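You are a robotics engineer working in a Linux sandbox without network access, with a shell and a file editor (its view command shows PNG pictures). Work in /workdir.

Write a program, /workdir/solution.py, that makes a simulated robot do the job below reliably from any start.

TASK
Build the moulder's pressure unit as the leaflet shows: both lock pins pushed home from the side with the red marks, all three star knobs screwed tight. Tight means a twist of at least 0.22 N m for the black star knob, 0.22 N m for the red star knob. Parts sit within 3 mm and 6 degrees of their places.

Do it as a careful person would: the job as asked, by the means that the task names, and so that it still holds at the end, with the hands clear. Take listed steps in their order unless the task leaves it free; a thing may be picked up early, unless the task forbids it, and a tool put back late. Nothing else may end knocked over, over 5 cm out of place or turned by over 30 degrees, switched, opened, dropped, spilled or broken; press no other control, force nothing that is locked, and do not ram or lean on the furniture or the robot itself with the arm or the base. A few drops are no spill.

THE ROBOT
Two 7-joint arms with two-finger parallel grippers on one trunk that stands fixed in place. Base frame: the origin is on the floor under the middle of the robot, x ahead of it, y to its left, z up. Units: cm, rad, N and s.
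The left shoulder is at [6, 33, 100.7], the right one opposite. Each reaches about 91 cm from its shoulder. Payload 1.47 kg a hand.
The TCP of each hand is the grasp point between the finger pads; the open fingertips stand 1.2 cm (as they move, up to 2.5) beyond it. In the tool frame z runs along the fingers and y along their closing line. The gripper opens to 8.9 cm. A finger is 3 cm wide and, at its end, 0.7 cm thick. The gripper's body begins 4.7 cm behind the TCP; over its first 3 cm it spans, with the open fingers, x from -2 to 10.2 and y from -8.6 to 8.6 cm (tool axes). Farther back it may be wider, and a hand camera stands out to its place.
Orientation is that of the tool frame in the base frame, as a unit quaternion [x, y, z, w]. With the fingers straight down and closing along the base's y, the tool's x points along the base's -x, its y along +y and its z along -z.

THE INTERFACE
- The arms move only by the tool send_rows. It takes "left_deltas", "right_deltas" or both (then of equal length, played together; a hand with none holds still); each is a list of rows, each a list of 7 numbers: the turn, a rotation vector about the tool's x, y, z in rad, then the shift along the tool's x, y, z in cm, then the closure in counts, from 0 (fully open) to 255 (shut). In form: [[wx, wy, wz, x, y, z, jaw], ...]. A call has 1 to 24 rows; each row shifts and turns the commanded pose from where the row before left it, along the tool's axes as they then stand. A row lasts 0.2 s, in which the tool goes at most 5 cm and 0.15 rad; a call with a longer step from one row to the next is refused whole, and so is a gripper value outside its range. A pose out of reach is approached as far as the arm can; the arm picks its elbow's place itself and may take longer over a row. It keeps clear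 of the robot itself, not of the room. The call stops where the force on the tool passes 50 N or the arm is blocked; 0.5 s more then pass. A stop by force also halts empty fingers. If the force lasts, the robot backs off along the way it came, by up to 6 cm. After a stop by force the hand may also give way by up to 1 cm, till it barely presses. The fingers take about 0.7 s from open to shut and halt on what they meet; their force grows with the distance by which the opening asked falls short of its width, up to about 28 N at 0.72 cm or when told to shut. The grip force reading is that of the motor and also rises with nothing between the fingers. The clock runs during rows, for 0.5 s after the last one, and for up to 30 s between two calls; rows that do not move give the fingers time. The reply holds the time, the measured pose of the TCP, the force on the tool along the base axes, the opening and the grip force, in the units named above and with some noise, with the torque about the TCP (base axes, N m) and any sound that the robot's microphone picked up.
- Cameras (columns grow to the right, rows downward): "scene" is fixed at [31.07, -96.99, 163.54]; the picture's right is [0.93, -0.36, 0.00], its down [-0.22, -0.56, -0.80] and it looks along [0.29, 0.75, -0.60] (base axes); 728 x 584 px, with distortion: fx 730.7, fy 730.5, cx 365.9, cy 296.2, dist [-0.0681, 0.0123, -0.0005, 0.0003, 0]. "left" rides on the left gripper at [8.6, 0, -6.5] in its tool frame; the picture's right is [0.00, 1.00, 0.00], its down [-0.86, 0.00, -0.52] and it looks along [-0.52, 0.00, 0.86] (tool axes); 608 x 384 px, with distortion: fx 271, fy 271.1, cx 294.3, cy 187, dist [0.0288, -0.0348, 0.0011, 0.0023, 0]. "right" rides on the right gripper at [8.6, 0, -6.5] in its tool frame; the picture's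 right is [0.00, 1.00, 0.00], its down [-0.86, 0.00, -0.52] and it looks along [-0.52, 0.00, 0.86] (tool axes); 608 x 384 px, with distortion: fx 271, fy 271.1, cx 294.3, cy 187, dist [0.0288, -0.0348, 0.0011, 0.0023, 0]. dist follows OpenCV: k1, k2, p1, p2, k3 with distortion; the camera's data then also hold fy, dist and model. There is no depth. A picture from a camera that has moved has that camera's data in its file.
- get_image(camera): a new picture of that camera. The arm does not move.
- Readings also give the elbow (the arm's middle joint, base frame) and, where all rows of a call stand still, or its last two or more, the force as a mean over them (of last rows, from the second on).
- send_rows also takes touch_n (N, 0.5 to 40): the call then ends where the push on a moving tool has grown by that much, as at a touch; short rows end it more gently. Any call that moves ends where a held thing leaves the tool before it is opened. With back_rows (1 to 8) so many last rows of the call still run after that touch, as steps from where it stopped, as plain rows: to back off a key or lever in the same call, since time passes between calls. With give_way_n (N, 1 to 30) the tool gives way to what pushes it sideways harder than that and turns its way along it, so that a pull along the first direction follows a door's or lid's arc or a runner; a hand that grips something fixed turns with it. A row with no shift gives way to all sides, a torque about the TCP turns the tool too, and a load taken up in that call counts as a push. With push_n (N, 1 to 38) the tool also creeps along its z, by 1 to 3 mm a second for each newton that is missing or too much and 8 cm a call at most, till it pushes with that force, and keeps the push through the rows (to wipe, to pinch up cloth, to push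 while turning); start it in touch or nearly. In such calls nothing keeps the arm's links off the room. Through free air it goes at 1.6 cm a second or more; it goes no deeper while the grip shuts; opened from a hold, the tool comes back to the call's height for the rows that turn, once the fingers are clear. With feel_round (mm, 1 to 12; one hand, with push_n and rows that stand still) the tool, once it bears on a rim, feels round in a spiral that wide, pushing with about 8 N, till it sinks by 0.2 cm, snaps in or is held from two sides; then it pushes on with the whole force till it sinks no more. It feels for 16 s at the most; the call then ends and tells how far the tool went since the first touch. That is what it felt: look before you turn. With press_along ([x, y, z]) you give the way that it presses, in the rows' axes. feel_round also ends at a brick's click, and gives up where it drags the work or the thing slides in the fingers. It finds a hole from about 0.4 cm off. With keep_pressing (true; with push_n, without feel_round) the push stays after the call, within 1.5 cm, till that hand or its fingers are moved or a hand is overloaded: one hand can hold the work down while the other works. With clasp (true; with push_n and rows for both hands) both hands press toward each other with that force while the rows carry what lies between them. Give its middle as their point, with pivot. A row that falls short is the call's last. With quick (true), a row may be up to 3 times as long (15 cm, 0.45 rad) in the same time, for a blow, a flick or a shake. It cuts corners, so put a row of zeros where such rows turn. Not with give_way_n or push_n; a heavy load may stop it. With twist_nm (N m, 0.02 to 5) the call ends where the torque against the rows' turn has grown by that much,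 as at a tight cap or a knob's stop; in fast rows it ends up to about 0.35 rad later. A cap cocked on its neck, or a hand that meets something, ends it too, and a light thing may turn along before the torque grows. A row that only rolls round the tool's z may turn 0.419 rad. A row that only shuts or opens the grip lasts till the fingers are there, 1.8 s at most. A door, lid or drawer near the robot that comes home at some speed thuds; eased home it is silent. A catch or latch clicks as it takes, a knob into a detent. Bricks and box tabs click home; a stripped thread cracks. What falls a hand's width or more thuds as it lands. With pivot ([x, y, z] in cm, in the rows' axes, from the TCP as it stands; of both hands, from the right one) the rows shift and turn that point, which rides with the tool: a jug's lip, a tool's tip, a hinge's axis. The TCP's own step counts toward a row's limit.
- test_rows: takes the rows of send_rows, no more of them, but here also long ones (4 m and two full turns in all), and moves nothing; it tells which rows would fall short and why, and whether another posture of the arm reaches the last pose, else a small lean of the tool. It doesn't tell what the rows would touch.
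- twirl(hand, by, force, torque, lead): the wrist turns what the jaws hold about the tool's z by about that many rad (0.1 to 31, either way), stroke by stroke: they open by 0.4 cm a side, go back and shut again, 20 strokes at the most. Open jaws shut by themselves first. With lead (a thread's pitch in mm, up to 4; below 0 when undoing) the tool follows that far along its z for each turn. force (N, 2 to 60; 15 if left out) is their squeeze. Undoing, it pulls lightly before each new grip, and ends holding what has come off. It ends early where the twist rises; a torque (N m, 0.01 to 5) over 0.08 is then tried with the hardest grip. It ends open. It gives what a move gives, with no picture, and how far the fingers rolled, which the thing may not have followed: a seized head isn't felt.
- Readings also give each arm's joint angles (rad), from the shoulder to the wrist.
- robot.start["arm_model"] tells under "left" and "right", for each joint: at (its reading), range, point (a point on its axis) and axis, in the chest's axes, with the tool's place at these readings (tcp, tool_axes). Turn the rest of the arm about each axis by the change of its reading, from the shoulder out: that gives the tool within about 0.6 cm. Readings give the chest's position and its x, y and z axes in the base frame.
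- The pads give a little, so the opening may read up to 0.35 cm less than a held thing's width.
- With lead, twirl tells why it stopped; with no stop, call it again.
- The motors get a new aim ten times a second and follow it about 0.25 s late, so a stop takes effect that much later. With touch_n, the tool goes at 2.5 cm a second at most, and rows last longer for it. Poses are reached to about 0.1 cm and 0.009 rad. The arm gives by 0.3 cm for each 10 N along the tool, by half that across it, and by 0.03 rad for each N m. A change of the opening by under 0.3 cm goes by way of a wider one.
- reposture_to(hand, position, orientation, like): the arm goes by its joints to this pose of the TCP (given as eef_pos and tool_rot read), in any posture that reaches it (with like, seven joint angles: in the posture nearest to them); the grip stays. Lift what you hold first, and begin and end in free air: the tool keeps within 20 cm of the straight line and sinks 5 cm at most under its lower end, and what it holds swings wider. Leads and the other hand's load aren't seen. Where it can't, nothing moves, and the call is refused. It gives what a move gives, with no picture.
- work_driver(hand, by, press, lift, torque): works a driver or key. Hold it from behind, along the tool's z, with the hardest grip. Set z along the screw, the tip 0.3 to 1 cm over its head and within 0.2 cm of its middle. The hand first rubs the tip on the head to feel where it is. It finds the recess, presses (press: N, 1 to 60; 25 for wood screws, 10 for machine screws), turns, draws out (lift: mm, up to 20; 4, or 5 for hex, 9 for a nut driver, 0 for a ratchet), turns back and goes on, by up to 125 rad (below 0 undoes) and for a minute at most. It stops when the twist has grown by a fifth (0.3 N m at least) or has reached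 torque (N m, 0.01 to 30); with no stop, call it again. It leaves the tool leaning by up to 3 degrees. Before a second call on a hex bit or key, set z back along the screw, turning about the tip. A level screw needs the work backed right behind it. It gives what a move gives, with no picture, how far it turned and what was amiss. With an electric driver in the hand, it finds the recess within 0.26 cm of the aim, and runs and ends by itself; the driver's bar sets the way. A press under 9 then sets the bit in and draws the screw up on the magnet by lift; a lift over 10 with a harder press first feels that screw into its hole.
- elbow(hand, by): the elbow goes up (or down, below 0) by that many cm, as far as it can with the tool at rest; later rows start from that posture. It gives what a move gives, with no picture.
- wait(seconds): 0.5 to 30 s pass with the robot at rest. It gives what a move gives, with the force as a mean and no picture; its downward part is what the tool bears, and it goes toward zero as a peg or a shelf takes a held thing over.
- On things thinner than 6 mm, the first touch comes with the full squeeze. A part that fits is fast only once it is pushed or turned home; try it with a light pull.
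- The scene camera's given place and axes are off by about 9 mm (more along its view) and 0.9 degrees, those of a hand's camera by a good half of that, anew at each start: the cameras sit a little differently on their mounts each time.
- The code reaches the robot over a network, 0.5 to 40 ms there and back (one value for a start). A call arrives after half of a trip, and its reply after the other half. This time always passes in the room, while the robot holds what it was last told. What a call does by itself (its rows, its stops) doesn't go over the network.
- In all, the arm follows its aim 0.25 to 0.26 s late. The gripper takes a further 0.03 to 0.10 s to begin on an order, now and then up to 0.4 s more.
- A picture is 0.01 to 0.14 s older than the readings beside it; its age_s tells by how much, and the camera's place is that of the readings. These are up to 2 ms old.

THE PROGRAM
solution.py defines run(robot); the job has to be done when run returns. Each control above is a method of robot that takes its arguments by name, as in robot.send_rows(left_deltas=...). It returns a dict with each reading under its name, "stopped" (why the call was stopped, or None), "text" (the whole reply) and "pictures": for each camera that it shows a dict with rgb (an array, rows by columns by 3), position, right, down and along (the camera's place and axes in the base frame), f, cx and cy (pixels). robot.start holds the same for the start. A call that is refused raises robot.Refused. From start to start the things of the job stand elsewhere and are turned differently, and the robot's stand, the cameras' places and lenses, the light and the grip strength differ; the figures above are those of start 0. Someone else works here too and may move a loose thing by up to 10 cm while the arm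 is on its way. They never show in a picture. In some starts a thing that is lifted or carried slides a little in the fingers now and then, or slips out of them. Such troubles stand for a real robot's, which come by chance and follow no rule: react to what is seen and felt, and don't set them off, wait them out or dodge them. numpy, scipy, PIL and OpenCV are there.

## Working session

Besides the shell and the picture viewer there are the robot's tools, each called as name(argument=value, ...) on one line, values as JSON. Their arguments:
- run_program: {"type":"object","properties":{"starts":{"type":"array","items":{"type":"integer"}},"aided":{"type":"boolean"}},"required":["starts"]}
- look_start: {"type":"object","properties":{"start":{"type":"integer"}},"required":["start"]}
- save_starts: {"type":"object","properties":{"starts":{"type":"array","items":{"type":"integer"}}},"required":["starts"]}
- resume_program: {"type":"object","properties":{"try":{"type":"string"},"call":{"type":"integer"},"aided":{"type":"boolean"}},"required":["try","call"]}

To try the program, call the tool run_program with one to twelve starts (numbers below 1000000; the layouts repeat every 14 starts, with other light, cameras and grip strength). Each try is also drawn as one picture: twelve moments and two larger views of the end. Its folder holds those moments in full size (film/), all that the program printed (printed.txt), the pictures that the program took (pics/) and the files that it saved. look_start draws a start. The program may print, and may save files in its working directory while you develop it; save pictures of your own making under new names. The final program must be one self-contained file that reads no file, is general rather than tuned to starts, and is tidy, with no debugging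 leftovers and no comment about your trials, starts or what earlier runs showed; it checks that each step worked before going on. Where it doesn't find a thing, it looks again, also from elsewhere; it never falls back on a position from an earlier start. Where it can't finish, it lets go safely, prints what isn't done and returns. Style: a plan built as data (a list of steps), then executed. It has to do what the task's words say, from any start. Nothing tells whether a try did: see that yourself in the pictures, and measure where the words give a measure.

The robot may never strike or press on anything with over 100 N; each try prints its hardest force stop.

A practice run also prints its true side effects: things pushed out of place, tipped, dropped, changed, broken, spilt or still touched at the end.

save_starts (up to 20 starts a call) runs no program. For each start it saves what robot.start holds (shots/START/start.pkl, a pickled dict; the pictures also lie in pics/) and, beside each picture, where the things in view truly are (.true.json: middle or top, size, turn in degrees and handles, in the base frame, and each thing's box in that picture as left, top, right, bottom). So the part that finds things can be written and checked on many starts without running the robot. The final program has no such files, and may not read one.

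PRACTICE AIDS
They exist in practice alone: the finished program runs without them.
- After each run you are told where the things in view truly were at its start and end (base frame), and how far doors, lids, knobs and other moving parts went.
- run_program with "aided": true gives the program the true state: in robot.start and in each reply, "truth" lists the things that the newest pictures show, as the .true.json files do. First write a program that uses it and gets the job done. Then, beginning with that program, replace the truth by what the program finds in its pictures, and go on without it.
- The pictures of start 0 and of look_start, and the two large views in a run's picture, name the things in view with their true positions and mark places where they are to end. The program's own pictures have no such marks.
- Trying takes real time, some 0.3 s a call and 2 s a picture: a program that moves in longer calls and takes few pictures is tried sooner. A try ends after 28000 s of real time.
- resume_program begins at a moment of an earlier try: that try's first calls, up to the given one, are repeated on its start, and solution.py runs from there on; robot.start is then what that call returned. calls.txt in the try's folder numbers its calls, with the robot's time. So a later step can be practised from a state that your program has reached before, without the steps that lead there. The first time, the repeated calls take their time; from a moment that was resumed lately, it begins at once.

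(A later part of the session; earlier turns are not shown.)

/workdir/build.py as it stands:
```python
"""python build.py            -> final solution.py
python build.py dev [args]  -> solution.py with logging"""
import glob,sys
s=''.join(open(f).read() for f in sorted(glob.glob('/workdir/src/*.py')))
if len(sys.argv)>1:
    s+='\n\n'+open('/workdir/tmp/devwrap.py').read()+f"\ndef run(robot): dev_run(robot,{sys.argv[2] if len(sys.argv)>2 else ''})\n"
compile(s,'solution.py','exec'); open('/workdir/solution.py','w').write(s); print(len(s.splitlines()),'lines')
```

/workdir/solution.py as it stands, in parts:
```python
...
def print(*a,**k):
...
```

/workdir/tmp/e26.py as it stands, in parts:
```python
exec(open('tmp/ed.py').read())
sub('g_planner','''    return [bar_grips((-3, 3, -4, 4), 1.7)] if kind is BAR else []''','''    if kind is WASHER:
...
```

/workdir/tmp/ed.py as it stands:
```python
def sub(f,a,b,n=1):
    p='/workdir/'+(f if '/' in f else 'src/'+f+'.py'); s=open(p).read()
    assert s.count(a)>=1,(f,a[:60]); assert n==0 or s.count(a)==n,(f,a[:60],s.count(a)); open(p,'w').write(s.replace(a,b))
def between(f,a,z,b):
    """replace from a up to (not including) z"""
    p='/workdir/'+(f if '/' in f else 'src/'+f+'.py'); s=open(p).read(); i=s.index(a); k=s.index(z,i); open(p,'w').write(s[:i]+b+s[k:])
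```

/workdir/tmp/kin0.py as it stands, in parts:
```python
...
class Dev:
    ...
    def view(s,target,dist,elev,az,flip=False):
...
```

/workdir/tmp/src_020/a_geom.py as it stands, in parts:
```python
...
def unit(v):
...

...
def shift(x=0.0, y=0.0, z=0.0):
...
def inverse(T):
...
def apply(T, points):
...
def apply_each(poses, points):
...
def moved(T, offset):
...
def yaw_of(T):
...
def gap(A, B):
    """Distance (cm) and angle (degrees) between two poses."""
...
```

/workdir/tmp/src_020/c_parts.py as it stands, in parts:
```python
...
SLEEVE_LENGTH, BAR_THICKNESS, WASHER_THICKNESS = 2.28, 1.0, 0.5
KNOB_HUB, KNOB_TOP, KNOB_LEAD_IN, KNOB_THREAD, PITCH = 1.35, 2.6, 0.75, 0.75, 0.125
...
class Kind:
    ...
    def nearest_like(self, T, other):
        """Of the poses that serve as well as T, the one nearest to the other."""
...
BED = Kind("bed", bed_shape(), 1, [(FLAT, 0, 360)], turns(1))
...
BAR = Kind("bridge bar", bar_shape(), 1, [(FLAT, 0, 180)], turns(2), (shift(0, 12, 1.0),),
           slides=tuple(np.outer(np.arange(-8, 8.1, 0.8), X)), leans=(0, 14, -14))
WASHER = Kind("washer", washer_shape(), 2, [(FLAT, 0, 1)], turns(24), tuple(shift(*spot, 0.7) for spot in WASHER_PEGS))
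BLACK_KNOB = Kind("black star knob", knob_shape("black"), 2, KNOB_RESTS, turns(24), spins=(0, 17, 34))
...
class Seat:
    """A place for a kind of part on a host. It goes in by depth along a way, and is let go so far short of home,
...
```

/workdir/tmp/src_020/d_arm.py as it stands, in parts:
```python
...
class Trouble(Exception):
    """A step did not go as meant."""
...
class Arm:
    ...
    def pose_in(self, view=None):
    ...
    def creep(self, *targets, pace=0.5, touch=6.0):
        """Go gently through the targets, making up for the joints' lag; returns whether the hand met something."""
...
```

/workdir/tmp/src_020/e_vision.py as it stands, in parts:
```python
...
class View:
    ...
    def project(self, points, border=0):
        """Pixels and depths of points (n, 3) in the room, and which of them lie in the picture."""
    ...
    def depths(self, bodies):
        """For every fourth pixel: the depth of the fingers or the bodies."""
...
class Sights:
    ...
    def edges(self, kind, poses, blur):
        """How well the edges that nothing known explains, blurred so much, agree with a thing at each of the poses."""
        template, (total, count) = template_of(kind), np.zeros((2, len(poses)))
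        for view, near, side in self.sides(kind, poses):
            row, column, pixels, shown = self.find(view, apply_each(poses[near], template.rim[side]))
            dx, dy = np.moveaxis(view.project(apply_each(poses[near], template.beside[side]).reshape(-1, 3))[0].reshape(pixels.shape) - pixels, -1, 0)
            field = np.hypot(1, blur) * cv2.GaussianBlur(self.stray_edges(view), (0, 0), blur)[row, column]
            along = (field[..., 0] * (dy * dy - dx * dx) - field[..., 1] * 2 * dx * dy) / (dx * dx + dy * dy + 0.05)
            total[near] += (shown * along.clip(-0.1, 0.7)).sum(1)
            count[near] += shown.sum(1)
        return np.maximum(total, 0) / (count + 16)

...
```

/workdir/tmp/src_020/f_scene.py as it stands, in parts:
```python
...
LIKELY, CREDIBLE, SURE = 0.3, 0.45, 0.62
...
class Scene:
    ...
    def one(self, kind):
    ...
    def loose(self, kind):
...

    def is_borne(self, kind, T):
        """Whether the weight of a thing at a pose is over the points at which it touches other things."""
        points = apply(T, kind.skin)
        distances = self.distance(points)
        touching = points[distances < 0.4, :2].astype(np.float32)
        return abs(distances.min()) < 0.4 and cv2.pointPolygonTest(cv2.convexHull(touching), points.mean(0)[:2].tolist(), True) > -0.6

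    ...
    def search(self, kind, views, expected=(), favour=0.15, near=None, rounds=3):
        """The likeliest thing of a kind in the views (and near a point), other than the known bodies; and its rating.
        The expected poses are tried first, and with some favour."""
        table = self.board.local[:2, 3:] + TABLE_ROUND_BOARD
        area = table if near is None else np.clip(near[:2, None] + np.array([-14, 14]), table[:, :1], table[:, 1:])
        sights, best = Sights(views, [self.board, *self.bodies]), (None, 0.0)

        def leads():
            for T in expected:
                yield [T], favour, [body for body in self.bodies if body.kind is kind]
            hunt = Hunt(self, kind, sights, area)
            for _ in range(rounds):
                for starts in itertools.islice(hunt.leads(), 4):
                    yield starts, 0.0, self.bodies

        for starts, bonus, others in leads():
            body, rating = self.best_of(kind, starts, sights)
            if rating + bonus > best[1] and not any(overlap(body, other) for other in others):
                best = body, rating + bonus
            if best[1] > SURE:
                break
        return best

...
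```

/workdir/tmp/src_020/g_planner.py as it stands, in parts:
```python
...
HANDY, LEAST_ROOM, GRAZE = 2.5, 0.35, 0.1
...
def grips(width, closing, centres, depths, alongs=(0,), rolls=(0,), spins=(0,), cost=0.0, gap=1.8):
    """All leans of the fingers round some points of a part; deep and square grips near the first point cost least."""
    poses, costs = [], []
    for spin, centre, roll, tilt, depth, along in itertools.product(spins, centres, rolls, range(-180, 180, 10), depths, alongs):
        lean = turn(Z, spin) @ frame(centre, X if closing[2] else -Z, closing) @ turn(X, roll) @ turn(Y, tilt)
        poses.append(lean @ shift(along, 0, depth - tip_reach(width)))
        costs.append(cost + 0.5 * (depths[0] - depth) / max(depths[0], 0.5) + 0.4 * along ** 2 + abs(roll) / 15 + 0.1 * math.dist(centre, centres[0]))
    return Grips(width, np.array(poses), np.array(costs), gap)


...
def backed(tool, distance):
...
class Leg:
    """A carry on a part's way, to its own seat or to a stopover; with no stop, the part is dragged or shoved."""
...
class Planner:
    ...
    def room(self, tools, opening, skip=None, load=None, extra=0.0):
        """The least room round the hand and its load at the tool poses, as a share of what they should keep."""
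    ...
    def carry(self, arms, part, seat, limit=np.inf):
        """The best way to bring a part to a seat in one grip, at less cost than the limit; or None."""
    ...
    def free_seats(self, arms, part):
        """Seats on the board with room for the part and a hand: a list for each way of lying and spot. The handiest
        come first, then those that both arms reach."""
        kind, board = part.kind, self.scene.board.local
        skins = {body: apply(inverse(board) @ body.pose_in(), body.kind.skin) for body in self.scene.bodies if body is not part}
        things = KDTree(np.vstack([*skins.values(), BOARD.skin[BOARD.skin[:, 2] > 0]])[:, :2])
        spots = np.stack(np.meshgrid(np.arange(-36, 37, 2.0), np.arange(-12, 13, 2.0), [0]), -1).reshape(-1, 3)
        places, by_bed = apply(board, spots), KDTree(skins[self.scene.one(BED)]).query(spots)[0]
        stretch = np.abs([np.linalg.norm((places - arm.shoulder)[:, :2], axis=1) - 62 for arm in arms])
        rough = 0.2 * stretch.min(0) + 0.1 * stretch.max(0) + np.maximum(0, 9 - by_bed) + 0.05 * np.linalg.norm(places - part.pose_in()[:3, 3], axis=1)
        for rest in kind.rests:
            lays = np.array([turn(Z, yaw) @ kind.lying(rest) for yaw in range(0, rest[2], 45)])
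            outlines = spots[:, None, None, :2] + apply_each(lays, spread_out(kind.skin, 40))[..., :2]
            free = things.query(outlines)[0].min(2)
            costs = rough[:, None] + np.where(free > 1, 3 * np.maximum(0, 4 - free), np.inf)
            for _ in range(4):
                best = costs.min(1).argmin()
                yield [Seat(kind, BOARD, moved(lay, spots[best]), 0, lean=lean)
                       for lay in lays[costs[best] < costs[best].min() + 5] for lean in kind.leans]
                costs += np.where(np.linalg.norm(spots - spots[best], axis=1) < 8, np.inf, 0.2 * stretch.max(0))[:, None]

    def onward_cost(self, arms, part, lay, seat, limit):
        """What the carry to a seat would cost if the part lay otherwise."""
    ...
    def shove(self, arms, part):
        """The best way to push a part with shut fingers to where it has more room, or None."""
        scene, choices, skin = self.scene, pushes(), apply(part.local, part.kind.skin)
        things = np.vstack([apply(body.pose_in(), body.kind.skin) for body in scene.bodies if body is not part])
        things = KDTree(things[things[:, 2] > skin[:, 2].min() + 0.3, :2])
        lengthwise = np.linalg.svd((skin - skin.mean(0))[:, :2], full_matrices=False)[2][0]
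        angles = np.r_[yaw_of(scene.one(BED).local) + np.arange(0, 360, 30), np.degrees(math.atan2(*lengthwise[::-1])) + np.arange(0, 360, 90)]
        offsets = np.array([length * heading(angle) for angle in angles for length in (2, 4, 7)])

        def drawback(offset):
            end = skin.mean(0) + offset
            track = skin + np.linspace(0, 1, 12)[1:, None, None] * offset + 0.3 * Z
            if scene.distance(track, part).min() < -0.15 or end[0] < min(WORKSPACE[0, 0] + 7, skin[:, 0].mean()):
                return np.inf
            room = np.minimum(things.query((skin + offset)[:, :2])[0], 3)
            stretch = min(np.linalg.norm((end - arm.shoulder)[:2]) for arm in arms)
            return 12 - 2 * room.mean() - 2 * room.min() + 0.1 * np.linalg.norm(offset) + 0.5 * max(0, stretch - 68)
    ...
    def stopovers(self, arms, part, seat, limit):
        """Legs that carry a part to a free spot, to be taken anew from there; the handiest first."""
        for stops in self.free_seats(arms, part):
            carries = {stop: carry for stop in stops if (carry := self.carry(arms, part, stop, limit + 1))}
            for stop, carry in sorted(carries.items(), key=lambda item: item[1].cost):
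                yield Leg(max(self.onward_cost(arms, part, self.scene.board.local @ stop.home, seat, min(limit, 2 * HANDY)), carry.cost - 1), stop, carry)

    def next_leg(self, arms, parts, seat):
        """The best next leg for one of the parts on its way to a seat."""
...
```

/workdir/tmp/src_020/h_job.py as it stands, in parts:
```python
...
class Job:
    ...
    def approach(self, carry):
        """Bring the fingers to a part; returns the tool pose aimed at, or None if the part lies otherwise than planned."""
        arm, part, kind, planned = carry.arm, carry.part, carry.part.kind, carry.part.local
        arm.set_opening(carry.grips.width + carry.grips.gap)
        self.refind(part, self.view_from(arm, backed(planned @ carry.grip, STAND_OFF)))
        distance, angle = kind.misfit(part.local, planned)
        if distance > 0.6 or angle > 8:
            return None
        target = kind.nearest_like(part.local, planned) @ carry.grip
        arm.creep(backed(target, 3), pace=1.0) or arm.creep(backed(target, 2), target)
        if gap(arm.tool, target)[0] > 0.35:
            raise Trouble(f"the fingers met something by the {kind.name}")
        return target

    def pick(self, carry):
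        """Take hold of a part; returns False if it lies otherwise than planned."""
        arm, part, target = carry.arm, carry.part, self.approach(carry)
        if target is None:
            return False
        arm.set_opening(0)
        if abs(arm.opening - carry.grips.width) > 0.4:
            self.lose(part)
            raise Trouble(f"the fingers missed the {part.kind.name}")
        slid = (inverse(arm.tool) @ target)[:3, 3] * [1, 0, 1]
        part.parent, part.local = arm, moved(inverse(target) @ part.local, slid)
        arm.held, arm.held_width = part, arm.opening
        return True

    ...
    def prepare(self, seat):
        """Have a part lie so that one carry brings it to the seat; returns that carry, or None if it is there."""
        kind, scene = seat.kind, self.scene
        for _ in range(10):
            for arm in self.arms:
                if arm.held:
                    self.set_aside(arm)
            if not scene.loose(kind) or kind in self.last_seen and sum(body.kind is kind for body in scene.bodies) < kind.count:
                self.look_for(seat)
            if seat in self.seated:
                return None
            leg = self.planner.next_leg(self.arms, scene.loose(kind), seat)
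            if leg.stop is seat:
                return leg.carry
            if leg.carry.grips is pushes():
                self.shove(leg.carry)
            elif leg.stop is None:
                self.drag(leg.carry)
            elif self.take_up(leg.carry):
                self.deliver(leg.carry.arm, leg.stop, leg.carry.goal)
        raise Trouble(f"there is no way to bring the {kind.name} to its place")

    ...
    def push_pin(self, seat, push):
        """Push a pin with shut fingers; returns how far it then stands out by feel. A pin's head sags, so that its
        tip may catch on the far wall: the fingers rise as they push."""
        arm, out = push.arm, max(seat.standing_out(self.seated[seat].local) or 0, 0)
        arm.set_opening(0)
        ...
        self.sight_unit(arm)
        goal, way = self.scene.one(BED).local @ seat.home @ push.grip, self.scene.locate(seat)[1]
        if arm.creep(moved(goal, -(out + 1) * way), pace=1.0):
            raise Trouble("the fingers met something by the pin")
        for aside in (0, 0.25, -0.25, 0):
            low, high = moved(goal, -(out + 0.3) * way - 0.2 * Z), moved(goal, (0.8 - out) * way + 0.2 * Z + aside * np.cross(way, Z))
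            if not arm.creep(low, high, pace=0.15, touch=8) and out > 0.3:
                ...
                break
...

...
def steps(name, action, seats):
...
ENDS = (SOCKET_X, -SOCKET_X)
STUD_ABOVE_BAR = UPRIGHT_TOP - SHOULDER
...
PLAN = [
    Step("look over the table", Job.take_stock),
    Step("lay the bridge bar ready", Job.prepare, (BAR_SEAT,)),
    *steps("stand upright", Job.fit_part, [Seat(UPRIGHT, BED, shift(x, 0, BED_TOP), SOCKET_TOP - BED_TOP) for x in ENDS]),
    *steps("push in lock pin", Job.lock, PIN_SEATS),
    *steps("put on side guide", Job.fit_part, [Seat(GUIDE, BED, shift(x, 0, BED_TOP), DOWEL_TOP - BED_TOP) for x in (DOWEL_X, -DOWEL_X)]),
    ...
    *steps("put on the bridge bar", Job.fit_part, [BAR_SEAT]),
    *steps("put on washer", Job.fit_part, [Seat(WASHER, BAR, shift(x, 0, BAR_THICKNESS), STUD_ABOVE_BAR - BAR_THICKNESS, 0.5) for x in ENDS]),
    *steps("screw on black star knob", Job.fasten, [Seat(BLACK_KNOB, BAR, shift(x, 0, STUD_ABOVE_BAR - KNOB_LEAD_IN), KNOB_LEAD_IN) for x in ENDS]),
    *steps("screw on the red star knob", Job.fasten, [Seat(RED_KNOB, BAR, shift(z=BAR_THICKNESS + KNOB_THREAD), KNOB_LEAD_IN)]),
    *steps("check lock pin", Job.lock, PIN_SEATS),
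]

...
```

```bash
cd /workdir && export OMP_NUM_THREADS=1 OPENBLAS_NUM_THREADS=1 && cat > tmp/e27.py <<'EOF'
exec(open('tmp/ed.py').read())
sub('f_scene','''                best = body, rating + bonus
            if best[1] > SURE:
                break
''','''                best = body, rating + bonus
                if rating > SURE:
                    break
''')
sub('h_job','''        if distance > 0.6 or angle > 8:
            return None
        target = kind.nearest_like(part.local, planned) @ carry.grip
''','''        target = kind.nearest_like(part.local, planned) @ carry.grip
        if distance > 0.6 or angle > 8 or self.planner.room([target, backed(target, 3)], arm.opening, part) < -0.5:
            return None
''')
sub('h_job','''or None if the part lies otherwise than planned."""''','''or None if things lie otherwise than planned."""''')
sub('h_job','''returns False if it lies otherwise than planned."""''','''returns False if things lie otherwise than planned."""''')
sub('h_job','''        if arm.creep(moved(goal, -(out + 1) * way), pace=1.0):
            raise Trouble("the fingers met something by the pin")
''','''        arm.creep(moved(goal, -(out + 1) * way), pace=1.0)
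        if gap(arm.tool, moved(goal, -(out + 1) * way))[0] > 0.35:
            raise Trouble("the fingers met something by the pin")
''')
sub('h_job','''            leg = self.planner.next_leg(self.arms, scene.loose(kind), seat)
''','''            leg = self.planner.next_leg(self.arms, [*filter(scene.is_on_bed, scene.loose(kind))] or scene.loose(kind), seat)
''')
sub('f_scene','''    def is_borne(self, kind, T):''','''    def is_on_bed(self, part):
        return (np.abs(apply(inverse(self.one(BED).local) @ part.local, part.kind.skin)) < BED.shape.high)[:, :2].all(1).any()

    def is_borne(self, kind, T):''')
EOF
python tmp/e27.py; cat src/a_geom.py src/b_shape.py
```

```text
import contextlib
import copy
import functools
import itertools
import math
import operator
from dataclasses import dataclass, field, replace

import cv2
import numpy as np
from scipy import ndimage
from scipy.spatial import KDTree
from scipy.spatial.transform import Rotation

# ---------------------------------------------------------------- geometry

X, Y, Z = np.eye(3)
FIRST = operator.itemgetter(0)


def unit(v):
    v = np.asarray(v, float)
    return v / np.maximum(np.linalg.norm(v, axis=-1, keepdims=True), 1e-12)


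def pose(position=(0, 0, 0), rotation=None):
    T = np.eye(4)
    T[:3, 3] = position
    if rotation is not None:
        T[:3, :3] = rotation
    return T


def shift(x=0.0, y=0.0, z=0.0):
    return pose((x, y, z))


def rotation(vector):
    return Rotation.from_rotvec(vector).as_matrix()


def turn(axis, degrees):
    return pose(rotation=rotation(unit(axis) * np.radians(degrees)))


def rotation_vector(R):
    return Rotation.from_matrix(R).as_rotvec()


def inverse(T):
    out = np.zeros_like(T)
    out[..., :3, :3] = np.swapaxes(T[..., :3, :3], -1, -2)
    out[..., :3, 3] = -np.einsum("...ij,...j->...i", out[..., :3, :3], T[..., :3, 3])
    out[..., 3, 3] = 1
    return out


def apply(T, points):
    return np.asarray(points, float) @ T[:3, :3].T + T[:3, 3]


def apply_each(poses, points):
    return points @ poses[:, :3, :3].transpose(0, 2, 1) + poses[:, None, :3, 3]


def moved(T, offset):
    return pose(offset) @ T


def nudge(step):
    """The pose of a small step: a rotation vector, then a shift."""
    return pose(step[3:], rotation(step[:3]))


def step_of(T):
    return np.r_[rotation_vector(T[:3, :3]), T[:3, 3]]


def frame(position, z, y):
    """The pose with the given z axis whose y axis is nearest to y."""
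    z = unit(z)
    x = unit(np.cross(y, z))
    return pose(position, np.column_stack([x, np.cross(z, x), z]))


def angle_between(a, b):
    return np.degrees(np.arccos(np.clip(np.sum(unit(a) * unit(b), axis=-1), -1, 1)))


def heading(degrees):
    return np.array([np.cos(np.radians(degrees)), np.sin(np.radians(degrees)), 0.0])


def yaw_of(T):
    return np.degrees(np.arctan2(T[1, 0], T[0, 0]))


def gap(A, B):
    """Distance (cm) and angle (degrees) between two poses."""
    step = step_of(inverse(A) @ B)
    return np.linalg.norm(step[3:]), np.degrees(np.linalg.norm(step[:3]))


def blend(A, B, share):
    R = A[:3, :3] @ rotation(share * rotation_vector(A[:3, :3].T @ B[:3, :3]))
    return pose(A[:3, 3] + share * (B[:3, 3] - A[:3, 3]), R)


def skew(v):
    return np.cross(np.eye(3), v)


# ---------------------------------------------------------------- shapes


class Shape:
    """A rigid thing made of boxes and upright cylinders, with the edges that a picture shows of it."""

    def __init__(self, spacing=0.4):
        self.spacing = spacing
        self.centres, self.halves = np.zeros((0, 3)), np.zeros((0, 3))
        self.round = np.zeros(0, bool)
        self.colours, self.brush = [], None
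        self.edge_points, self.edge_ways = np.zeros((0, 3)), np.zeros((0, 3))
        self.edge_trust = np.zeros(0)
        self.barrels = []

    def count(self, length):
        return max(2, int(length / self.spacing + 0.513))

    def paint(self, colour):
        self.brush = colour
        return self

    def solid(self, size, z0, z1, at=(0, 0), is_round=False):
        self.centres = np.vstack([self.centres, [*at, (z0 + z1) / 2]])
        self.halves = np.vstack([self.halves, [size[0] / 2, size[1] / 2, (z1 - z0) / 2]])
        self.round = np.append(self.round, is_round)
        self.colours.append(self.brush)
        self.low, self.high = (self.centres - self.halves).min(0), (self.centres + self.halves).max(0)
        self.middle, self.radius = (self.low + self.high) / 2, np.linalg.norm(self.high - self.low) / 2
        return self

    def edge(self, points, ways, trust):
        if trust:
            self.edge_points = np.vstack([self.edge_points, points])
            self.edge_ways = np.vstack([self.edge_ways, np.broadcast_to(unit(ways), points.shape)])
            self.edge_trust = np.r_[self.edge_trust, np.full(len(points), trust)]
        return self

    def line(self, a, b, trust=1.0):
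        a, b = np.array(a, float), np.array(b, float)
        n = self.count(np.linalg.norm(b - a))
        return self.edge(a + np.outer((np.arange(n) + 1) / (n + 1), b - a), b - a, trust)

    def outline(self, size, z, at=(0, 0), trust=1.0):
        corners = np.array([[1, 1], [-1, 1], [-1, -1], [1, -1]]) * np.array(size) / 2 + at
        for a, b in zip(corners, np.roll(corners, 1, axis=0)):
            self.line([*a, z], [*b, z], trust)
        return self

    def ring(self, diameter, z, at=(0, 0), trust=1.0, lobes=0, depth=0.0):
        n = max(16, self.count(np.pi * diameter)) if not lobes else 8 * lobes

        def point(a):
            radius = diameter / 2 - depth * (1 - np.cos(lobes * a)) / 2
            return np.column_stack([at[0] + radius * np.cos(a), at[1] + radius * np.sin(a), np.full(n, z)])

        angles = np.arange(n) * 2 * np.pi / n
        return self.edge(point(angles), point(angles + 0.01) - point(angles - 0.01), trust)

    def box(self, size, z0, z1, at=(0, 0), trust=(0.5, 1.0, 1.0)):
        """trust: how clearly its lower, upright and upper edges show."""
        self.solid(size, z0, z1, at)
        self.outline(size, z0, at, trust[0]).outline(size, z1, at, trust[2])
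        for signs in itertools.product((-0.5, 0.5), repeat=2):
            corner = np.array(at) + np.array(signs) * size
            self.line([*corner, z0], [*corner, z1], trust[1])
        return self

    def cylinder(self, diameter, z0, z1, at=(0, 0), trust=(0.5, 1.0, 1.0)):
        self.solid((diameter, diameter), z0, z1, at, True)
        self.ring(diameter, z0, at, trust[0]).ring(diameter, z1, at, trust[2])
        if trust[1]:
            self.barrels.append((np.array(at, float), diameter / 2, z0, z1, trust[1]))
        return self

    def edges_from(self, eye):
        """Points, ways and trust of all edges, with the outlines of round solids as seen from eye."""
        points, ways, trust = [self.edge_points], [self.edge_ways], [self.edge_trust]
        for at, radius, z0, z1, weight in self.barrels:
            offset = eye[:2] - at
            distance = np.linalg.norm(offset)
            if distance > 1.05 * radius:
                n = self.count(z1 - z0)
                heights = z0 + (z1 - z0) * (np.arange(n) + 1) / (n + 1)
                for side in (-1, 1):
                    a = np.arctan2(offset[1], offset[0]) + side * np.arccos(radius / distance)
                    points.append(np.column_stack([np.tile(at + radius * np.array([np.cos(a), np.sin(a)]), (n, 1)), heights]))
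                    ways.append(np.tile(Z, (n, 1)))
                    trust.append(np.full(n, weight))
        return np.vstack(points), np.vstack(ways), np.concatenate(trust)

    def entry(self, eye, targets, grow=0.0):
        """For each solid and each ray from eye (0) to a target (1): where the ray enters, or infinity."""
        ray = (targets - eye)[None]
        ray = np.where(np.abs(ray) < 1e-9, 1e-9, ray)
        start = (eye - self.centres)[:, None]
        half = np.maximum(self.halves + grow, 1e-3)[:, None]
        a, b = (-half - start) / ray, (half - start) / ray
        near, far = np.minimum(a, b).max(-1), np.maximum(a, b).min(-1)
        if self.round.any():
            flat, base = ray[..., :2], start[self.round][..., :2]
            aa, bb = (flat ** 2).sum(-1), (flat * base).sum(-1)
            square = bb ** 2 - aa * ((base ** 2).sum(-1) - half[self.round][..., 0] ** 2)
            root = np.sqrt(np.maximum(square, 0))
            near[self.round] = np.where(square > 0, np.maximum(near[self.round], (-bb - root) / aa), np.inf)
            far[self.round] = np.minimum(far[self.round], (root - bb) / aa)
        return np.where((near < far) & (near > 0), near, np.inf)

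    def hides(self, eye, targets, grow=0.0):
        return (self.entry(eye, targets, grow) < 1).any(0)

    def distance(self, points):
        """Signed distance of points (..., 3) from the shape."""
        x, y, z = np.ascontiguousarray(np.moveaxis(points, -1, 0), np.float32)
        nearest = np.inf
        for centre, half, is_round in zip(self.centres.tolist(), self.halves.tolist(), self.round):
            a, b, c = np.abs(x - centre[0]), np.abs(y - centre[1]), np.abs(z - centre[2]) - half[2]
            a, b = (np.sqrt(a * a + b * b) - half[0], np.full_like(b, -half[0])) if is_round else (a - half[0], b - half[1])
            outside = np.sqrt(a.clip(0) ** 2 + b.clip(0) ** 2 + c.clip(0) ** 2)
            nearest = np.minimum(nearest, outside + np.minimum(np.maximum(np.maximum(a, b), c), 0))
        return nearest

    def skin(self, spacing):
        """Points all over the shape's surface."""
        found = []
        for centre, half, is_round in zip(self.centres, self.halves, self.round):
            grid = np.stack(np.meshgrid(*[np.linspace(-1, 1, int(2 * h / spacing) + 2) for h in half]), -1).reshape(-1, 3)
            grid = grid[np.abs(grid).max(1) == 1]
            if is_round:
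                grid[:, :2] = unit(grid[:, :2]) * np.abs(grid[:, :2]).max(1, keepdims=True)
            found.append(centre + grid * half)
        found = np.vstack(found)
        return found[self.distance(found) > -0.02]
```

```bash
cd /workdir && export OMP_NUM_THREADS=1 OPENBLAS_NUM_THREADS=1 && sed -i 's/arm.opening, part) < -0.5:/arm.opening, part) < -0.2:/' src/h_job.py && python build.py && cat > tmp/unused.py <<'EOF'
import ast,re,collections
s=open('/workdir/solution.py').read(); t=ast.parse(s); c=collections.Counter(re.findall(r'\w+',s))
names=[n.name for n in ast.walk(t) if isinstance(n,(ast.FunctionDef,ast.ClassDef))]+[x.id for n in t.body if isinstance(n,ast.Assign) for tg in n.targets for x in ast.walk(tg) if isinstance(x,ast.Name)]
print('unused',[n for n in names if c[n]<2])
attrs=collections.Counter(n.attr for n in ast.walk(t) if isinstance(n,ast.Attribute) and isinstance(n.ctx,ast.Load))
print('attrs',{n.attr for n in ast.walk(t) if isinstance(n,ast.Attribute) and isinstance(n.ctx,ast.Store) and not attrs[n.attr]})
for f in ast.walk(t):
    if isinstance(f,ast.FunctionDef):
        loads={n.id for n in ast.walk(f) if isinstance(n,ast.Name) and isinstance(n.ctx,ast.Load)}
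        st={n.id for n in ast.walk(f) if isinstance(n,ast.Name) and isinstance(n.ctx,ast.Store)}|{a.arg for a in f.args.args}
        if u:=st-loads-{'_','self'}: print(f.name,u)
print('longest',max(map(len,s.splitlines())),sum(len(l)>140 for l in s.splitlines()))
EOF
python tmp/unused.py; grep -n "print(" solution.py; head -3 solution.py; awk 'length>140{print FILENAME": "FNR": "length}' src/*.py
```

```text
2226 lines
unused ['run', '__post_init__']
attrs set()
longest 154 7
2155:                print(f"The {arm.held.kind.name} has left the fingers.")
2170:                print(f"{step.name}: {trouble}")
2181:                print(f"The {arm.side} hand is not clear: {trouble}")
2222:            print("Not done:", "; ".join(later.name for later in PLAN[number:]))
2225:        print("The pressure unit is built.")
import contextlib
import copy
import functools
src/e_vision.py: 320: 150
src/g_planner.py: 27: 150
src/g_planner.py: 271: 151
src/g_planner.py: 311: 143
src/g_planner.py: 349: 154
src/h_job.py: 464: 142
src/h_job.py: 465: 148
```

```bash
cd /workdir && export OMP_NUM_THREADS=1 OPENBLAS_NUM_THREADS=1 && cat > tmp/e28.py <<'EOF'
exec(open('tmp/ed.py').read())
sub('a_geom','import contextlib\n','''"""Builds the moulder's pressure unit.

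Each part is a small model of boxes and cylinders. The hand cameras find the parts by colour and fit the models' edges
to their pictures. A planner picks grips and paths that keep clear of what has been found. PLAN, at the end, lists the
steps in the leaflet's order; each is checked by sight or by feel, and tried again if it went wrong.
"""
import contextlib
''')
sub('e_vision','''            dx, dy = np.moveaxis(view.project(apply_each(poses[near], template.beside[side]).reshape(-1, 3))[0].reshape(pixels.shape) - pixels, -1, 0)
''','''            beside = view.project(apply_each(poses[near], template.beside[side]).reshape(-1, 3))[0]
            dx, dy = np.moveaxis(beside.reshape(pixels.shape) - pixels, -1, 0)
''')
sub('g_planner','''        costs.append(cost + 0.5 * (depths[0] - depth) / max(depths[0], 0.5) + 0.4 * along ** 2 + abs(roll) / 15 + 0.1 * math.dist(centre, centres[0]))
''','''        shallow = (depths[0] - depth) / max(depths[0], 0.5)
        costs.append(cost + 0.5 * shallow + 0.4 * along ** 2 + abs(roll) / 15 + 0.1 * math.dist(centre, centres[0]))
''')
sub('g_planner','''        rough = 0.2 * stretch.min(0) + 0.1 * stretch.max(0) + np.maximum(0, 9 - by_bed) + 0.05 * np.linalg.norm(places - part.pose_in()[:3, 3], axis=1)
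''','''        far = np.linalg.norm(places - part.pose_in()[:3, 3], axis=1)
        rough = 0.2 * stretch.min(0) + 0.1 * stretch.max(0) + np.maximum(0, 9 - by_bed) + 0.05 * far
''')
sub('g_planner','''        angles = np.r_[yaw_of(scene.one(BED).local) + np.arange(0, 360, 30), np.degrees(math.atan2(*lengthwise[::-1])) + np.arange(0, 360, 90)]
''','''        angles = np.r_[yaw_of(scene.one(BED).local) + np.arange(0, 360, 30),
                       np.degrees(math.atan2(*lengthwise[::-1])) + np.arange(0, 360, 90)]
''')
sub('g_planner','''                yield Leg(max(self.onward_cost(arms, part, self.scene.board.local @ stop.home, seat, min(limit, 2 * HANDY)), carry.cost - 1), stop, carry)
''','''                onward = self.onward_cost(arms, part, self.scene.board.local @ stop.home, seat, min(limit, 2 * HANDY))
                yield Leg(max(onward, carry.cost - 1), stop, carry)
''')
between('h_job','    *steps("put on washer"','    *steps("screw on the red','''    *steps("put on washer", Job.fit_part,
           [Seat(WASHER, BAR, shift(x, 0, BAR_THICKNESS), STUD_ABOVE_BAR - BAR_THICKNESS, 0.5) for x in ENDS]),
    *steps("screw on black star knob", Job.fasten,
           [Seat(BLACK_KNOB, BAR, shift(x, 0, STUD_ABOVE_BAR - KNOB_LEAD_IN), KNOB_LEAD_IN) for x in ENDS]),
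''')
EOF
python tmp/e28.py; python build.py; (cat tmp/t25.py; echo "import resource; print(resource.getrusage(0).ru_maxrss/1000)") > tmp/t48.py; python tmp/t48.py '[]' & python tmp/t48.py '[7]'; wait;  python tmp/t48.py '[9]'; free -m
```

```text
2239 lines
86.836
L7 bar:l3.7(29,-16 h-68) [via knob 5.1 r6.1(60,0 h6) [-21. -11.]] kno:r3.4(-20,0 h84)  31s
234.464
L9 bar:l2.7(29,-13 h-73)  21s
144.132
               total        used        free      shared  buff/cache   available
Mem:            3984         368        3572          13         274        3616
Swap:              0           0           0
```

```bash
cd /workdir && python build.py && rm -rf tmp/src_021 && cp -r src tmp/src_021 && cp solution.py tmp/solution_021.py
```

```text
2239 lines
```

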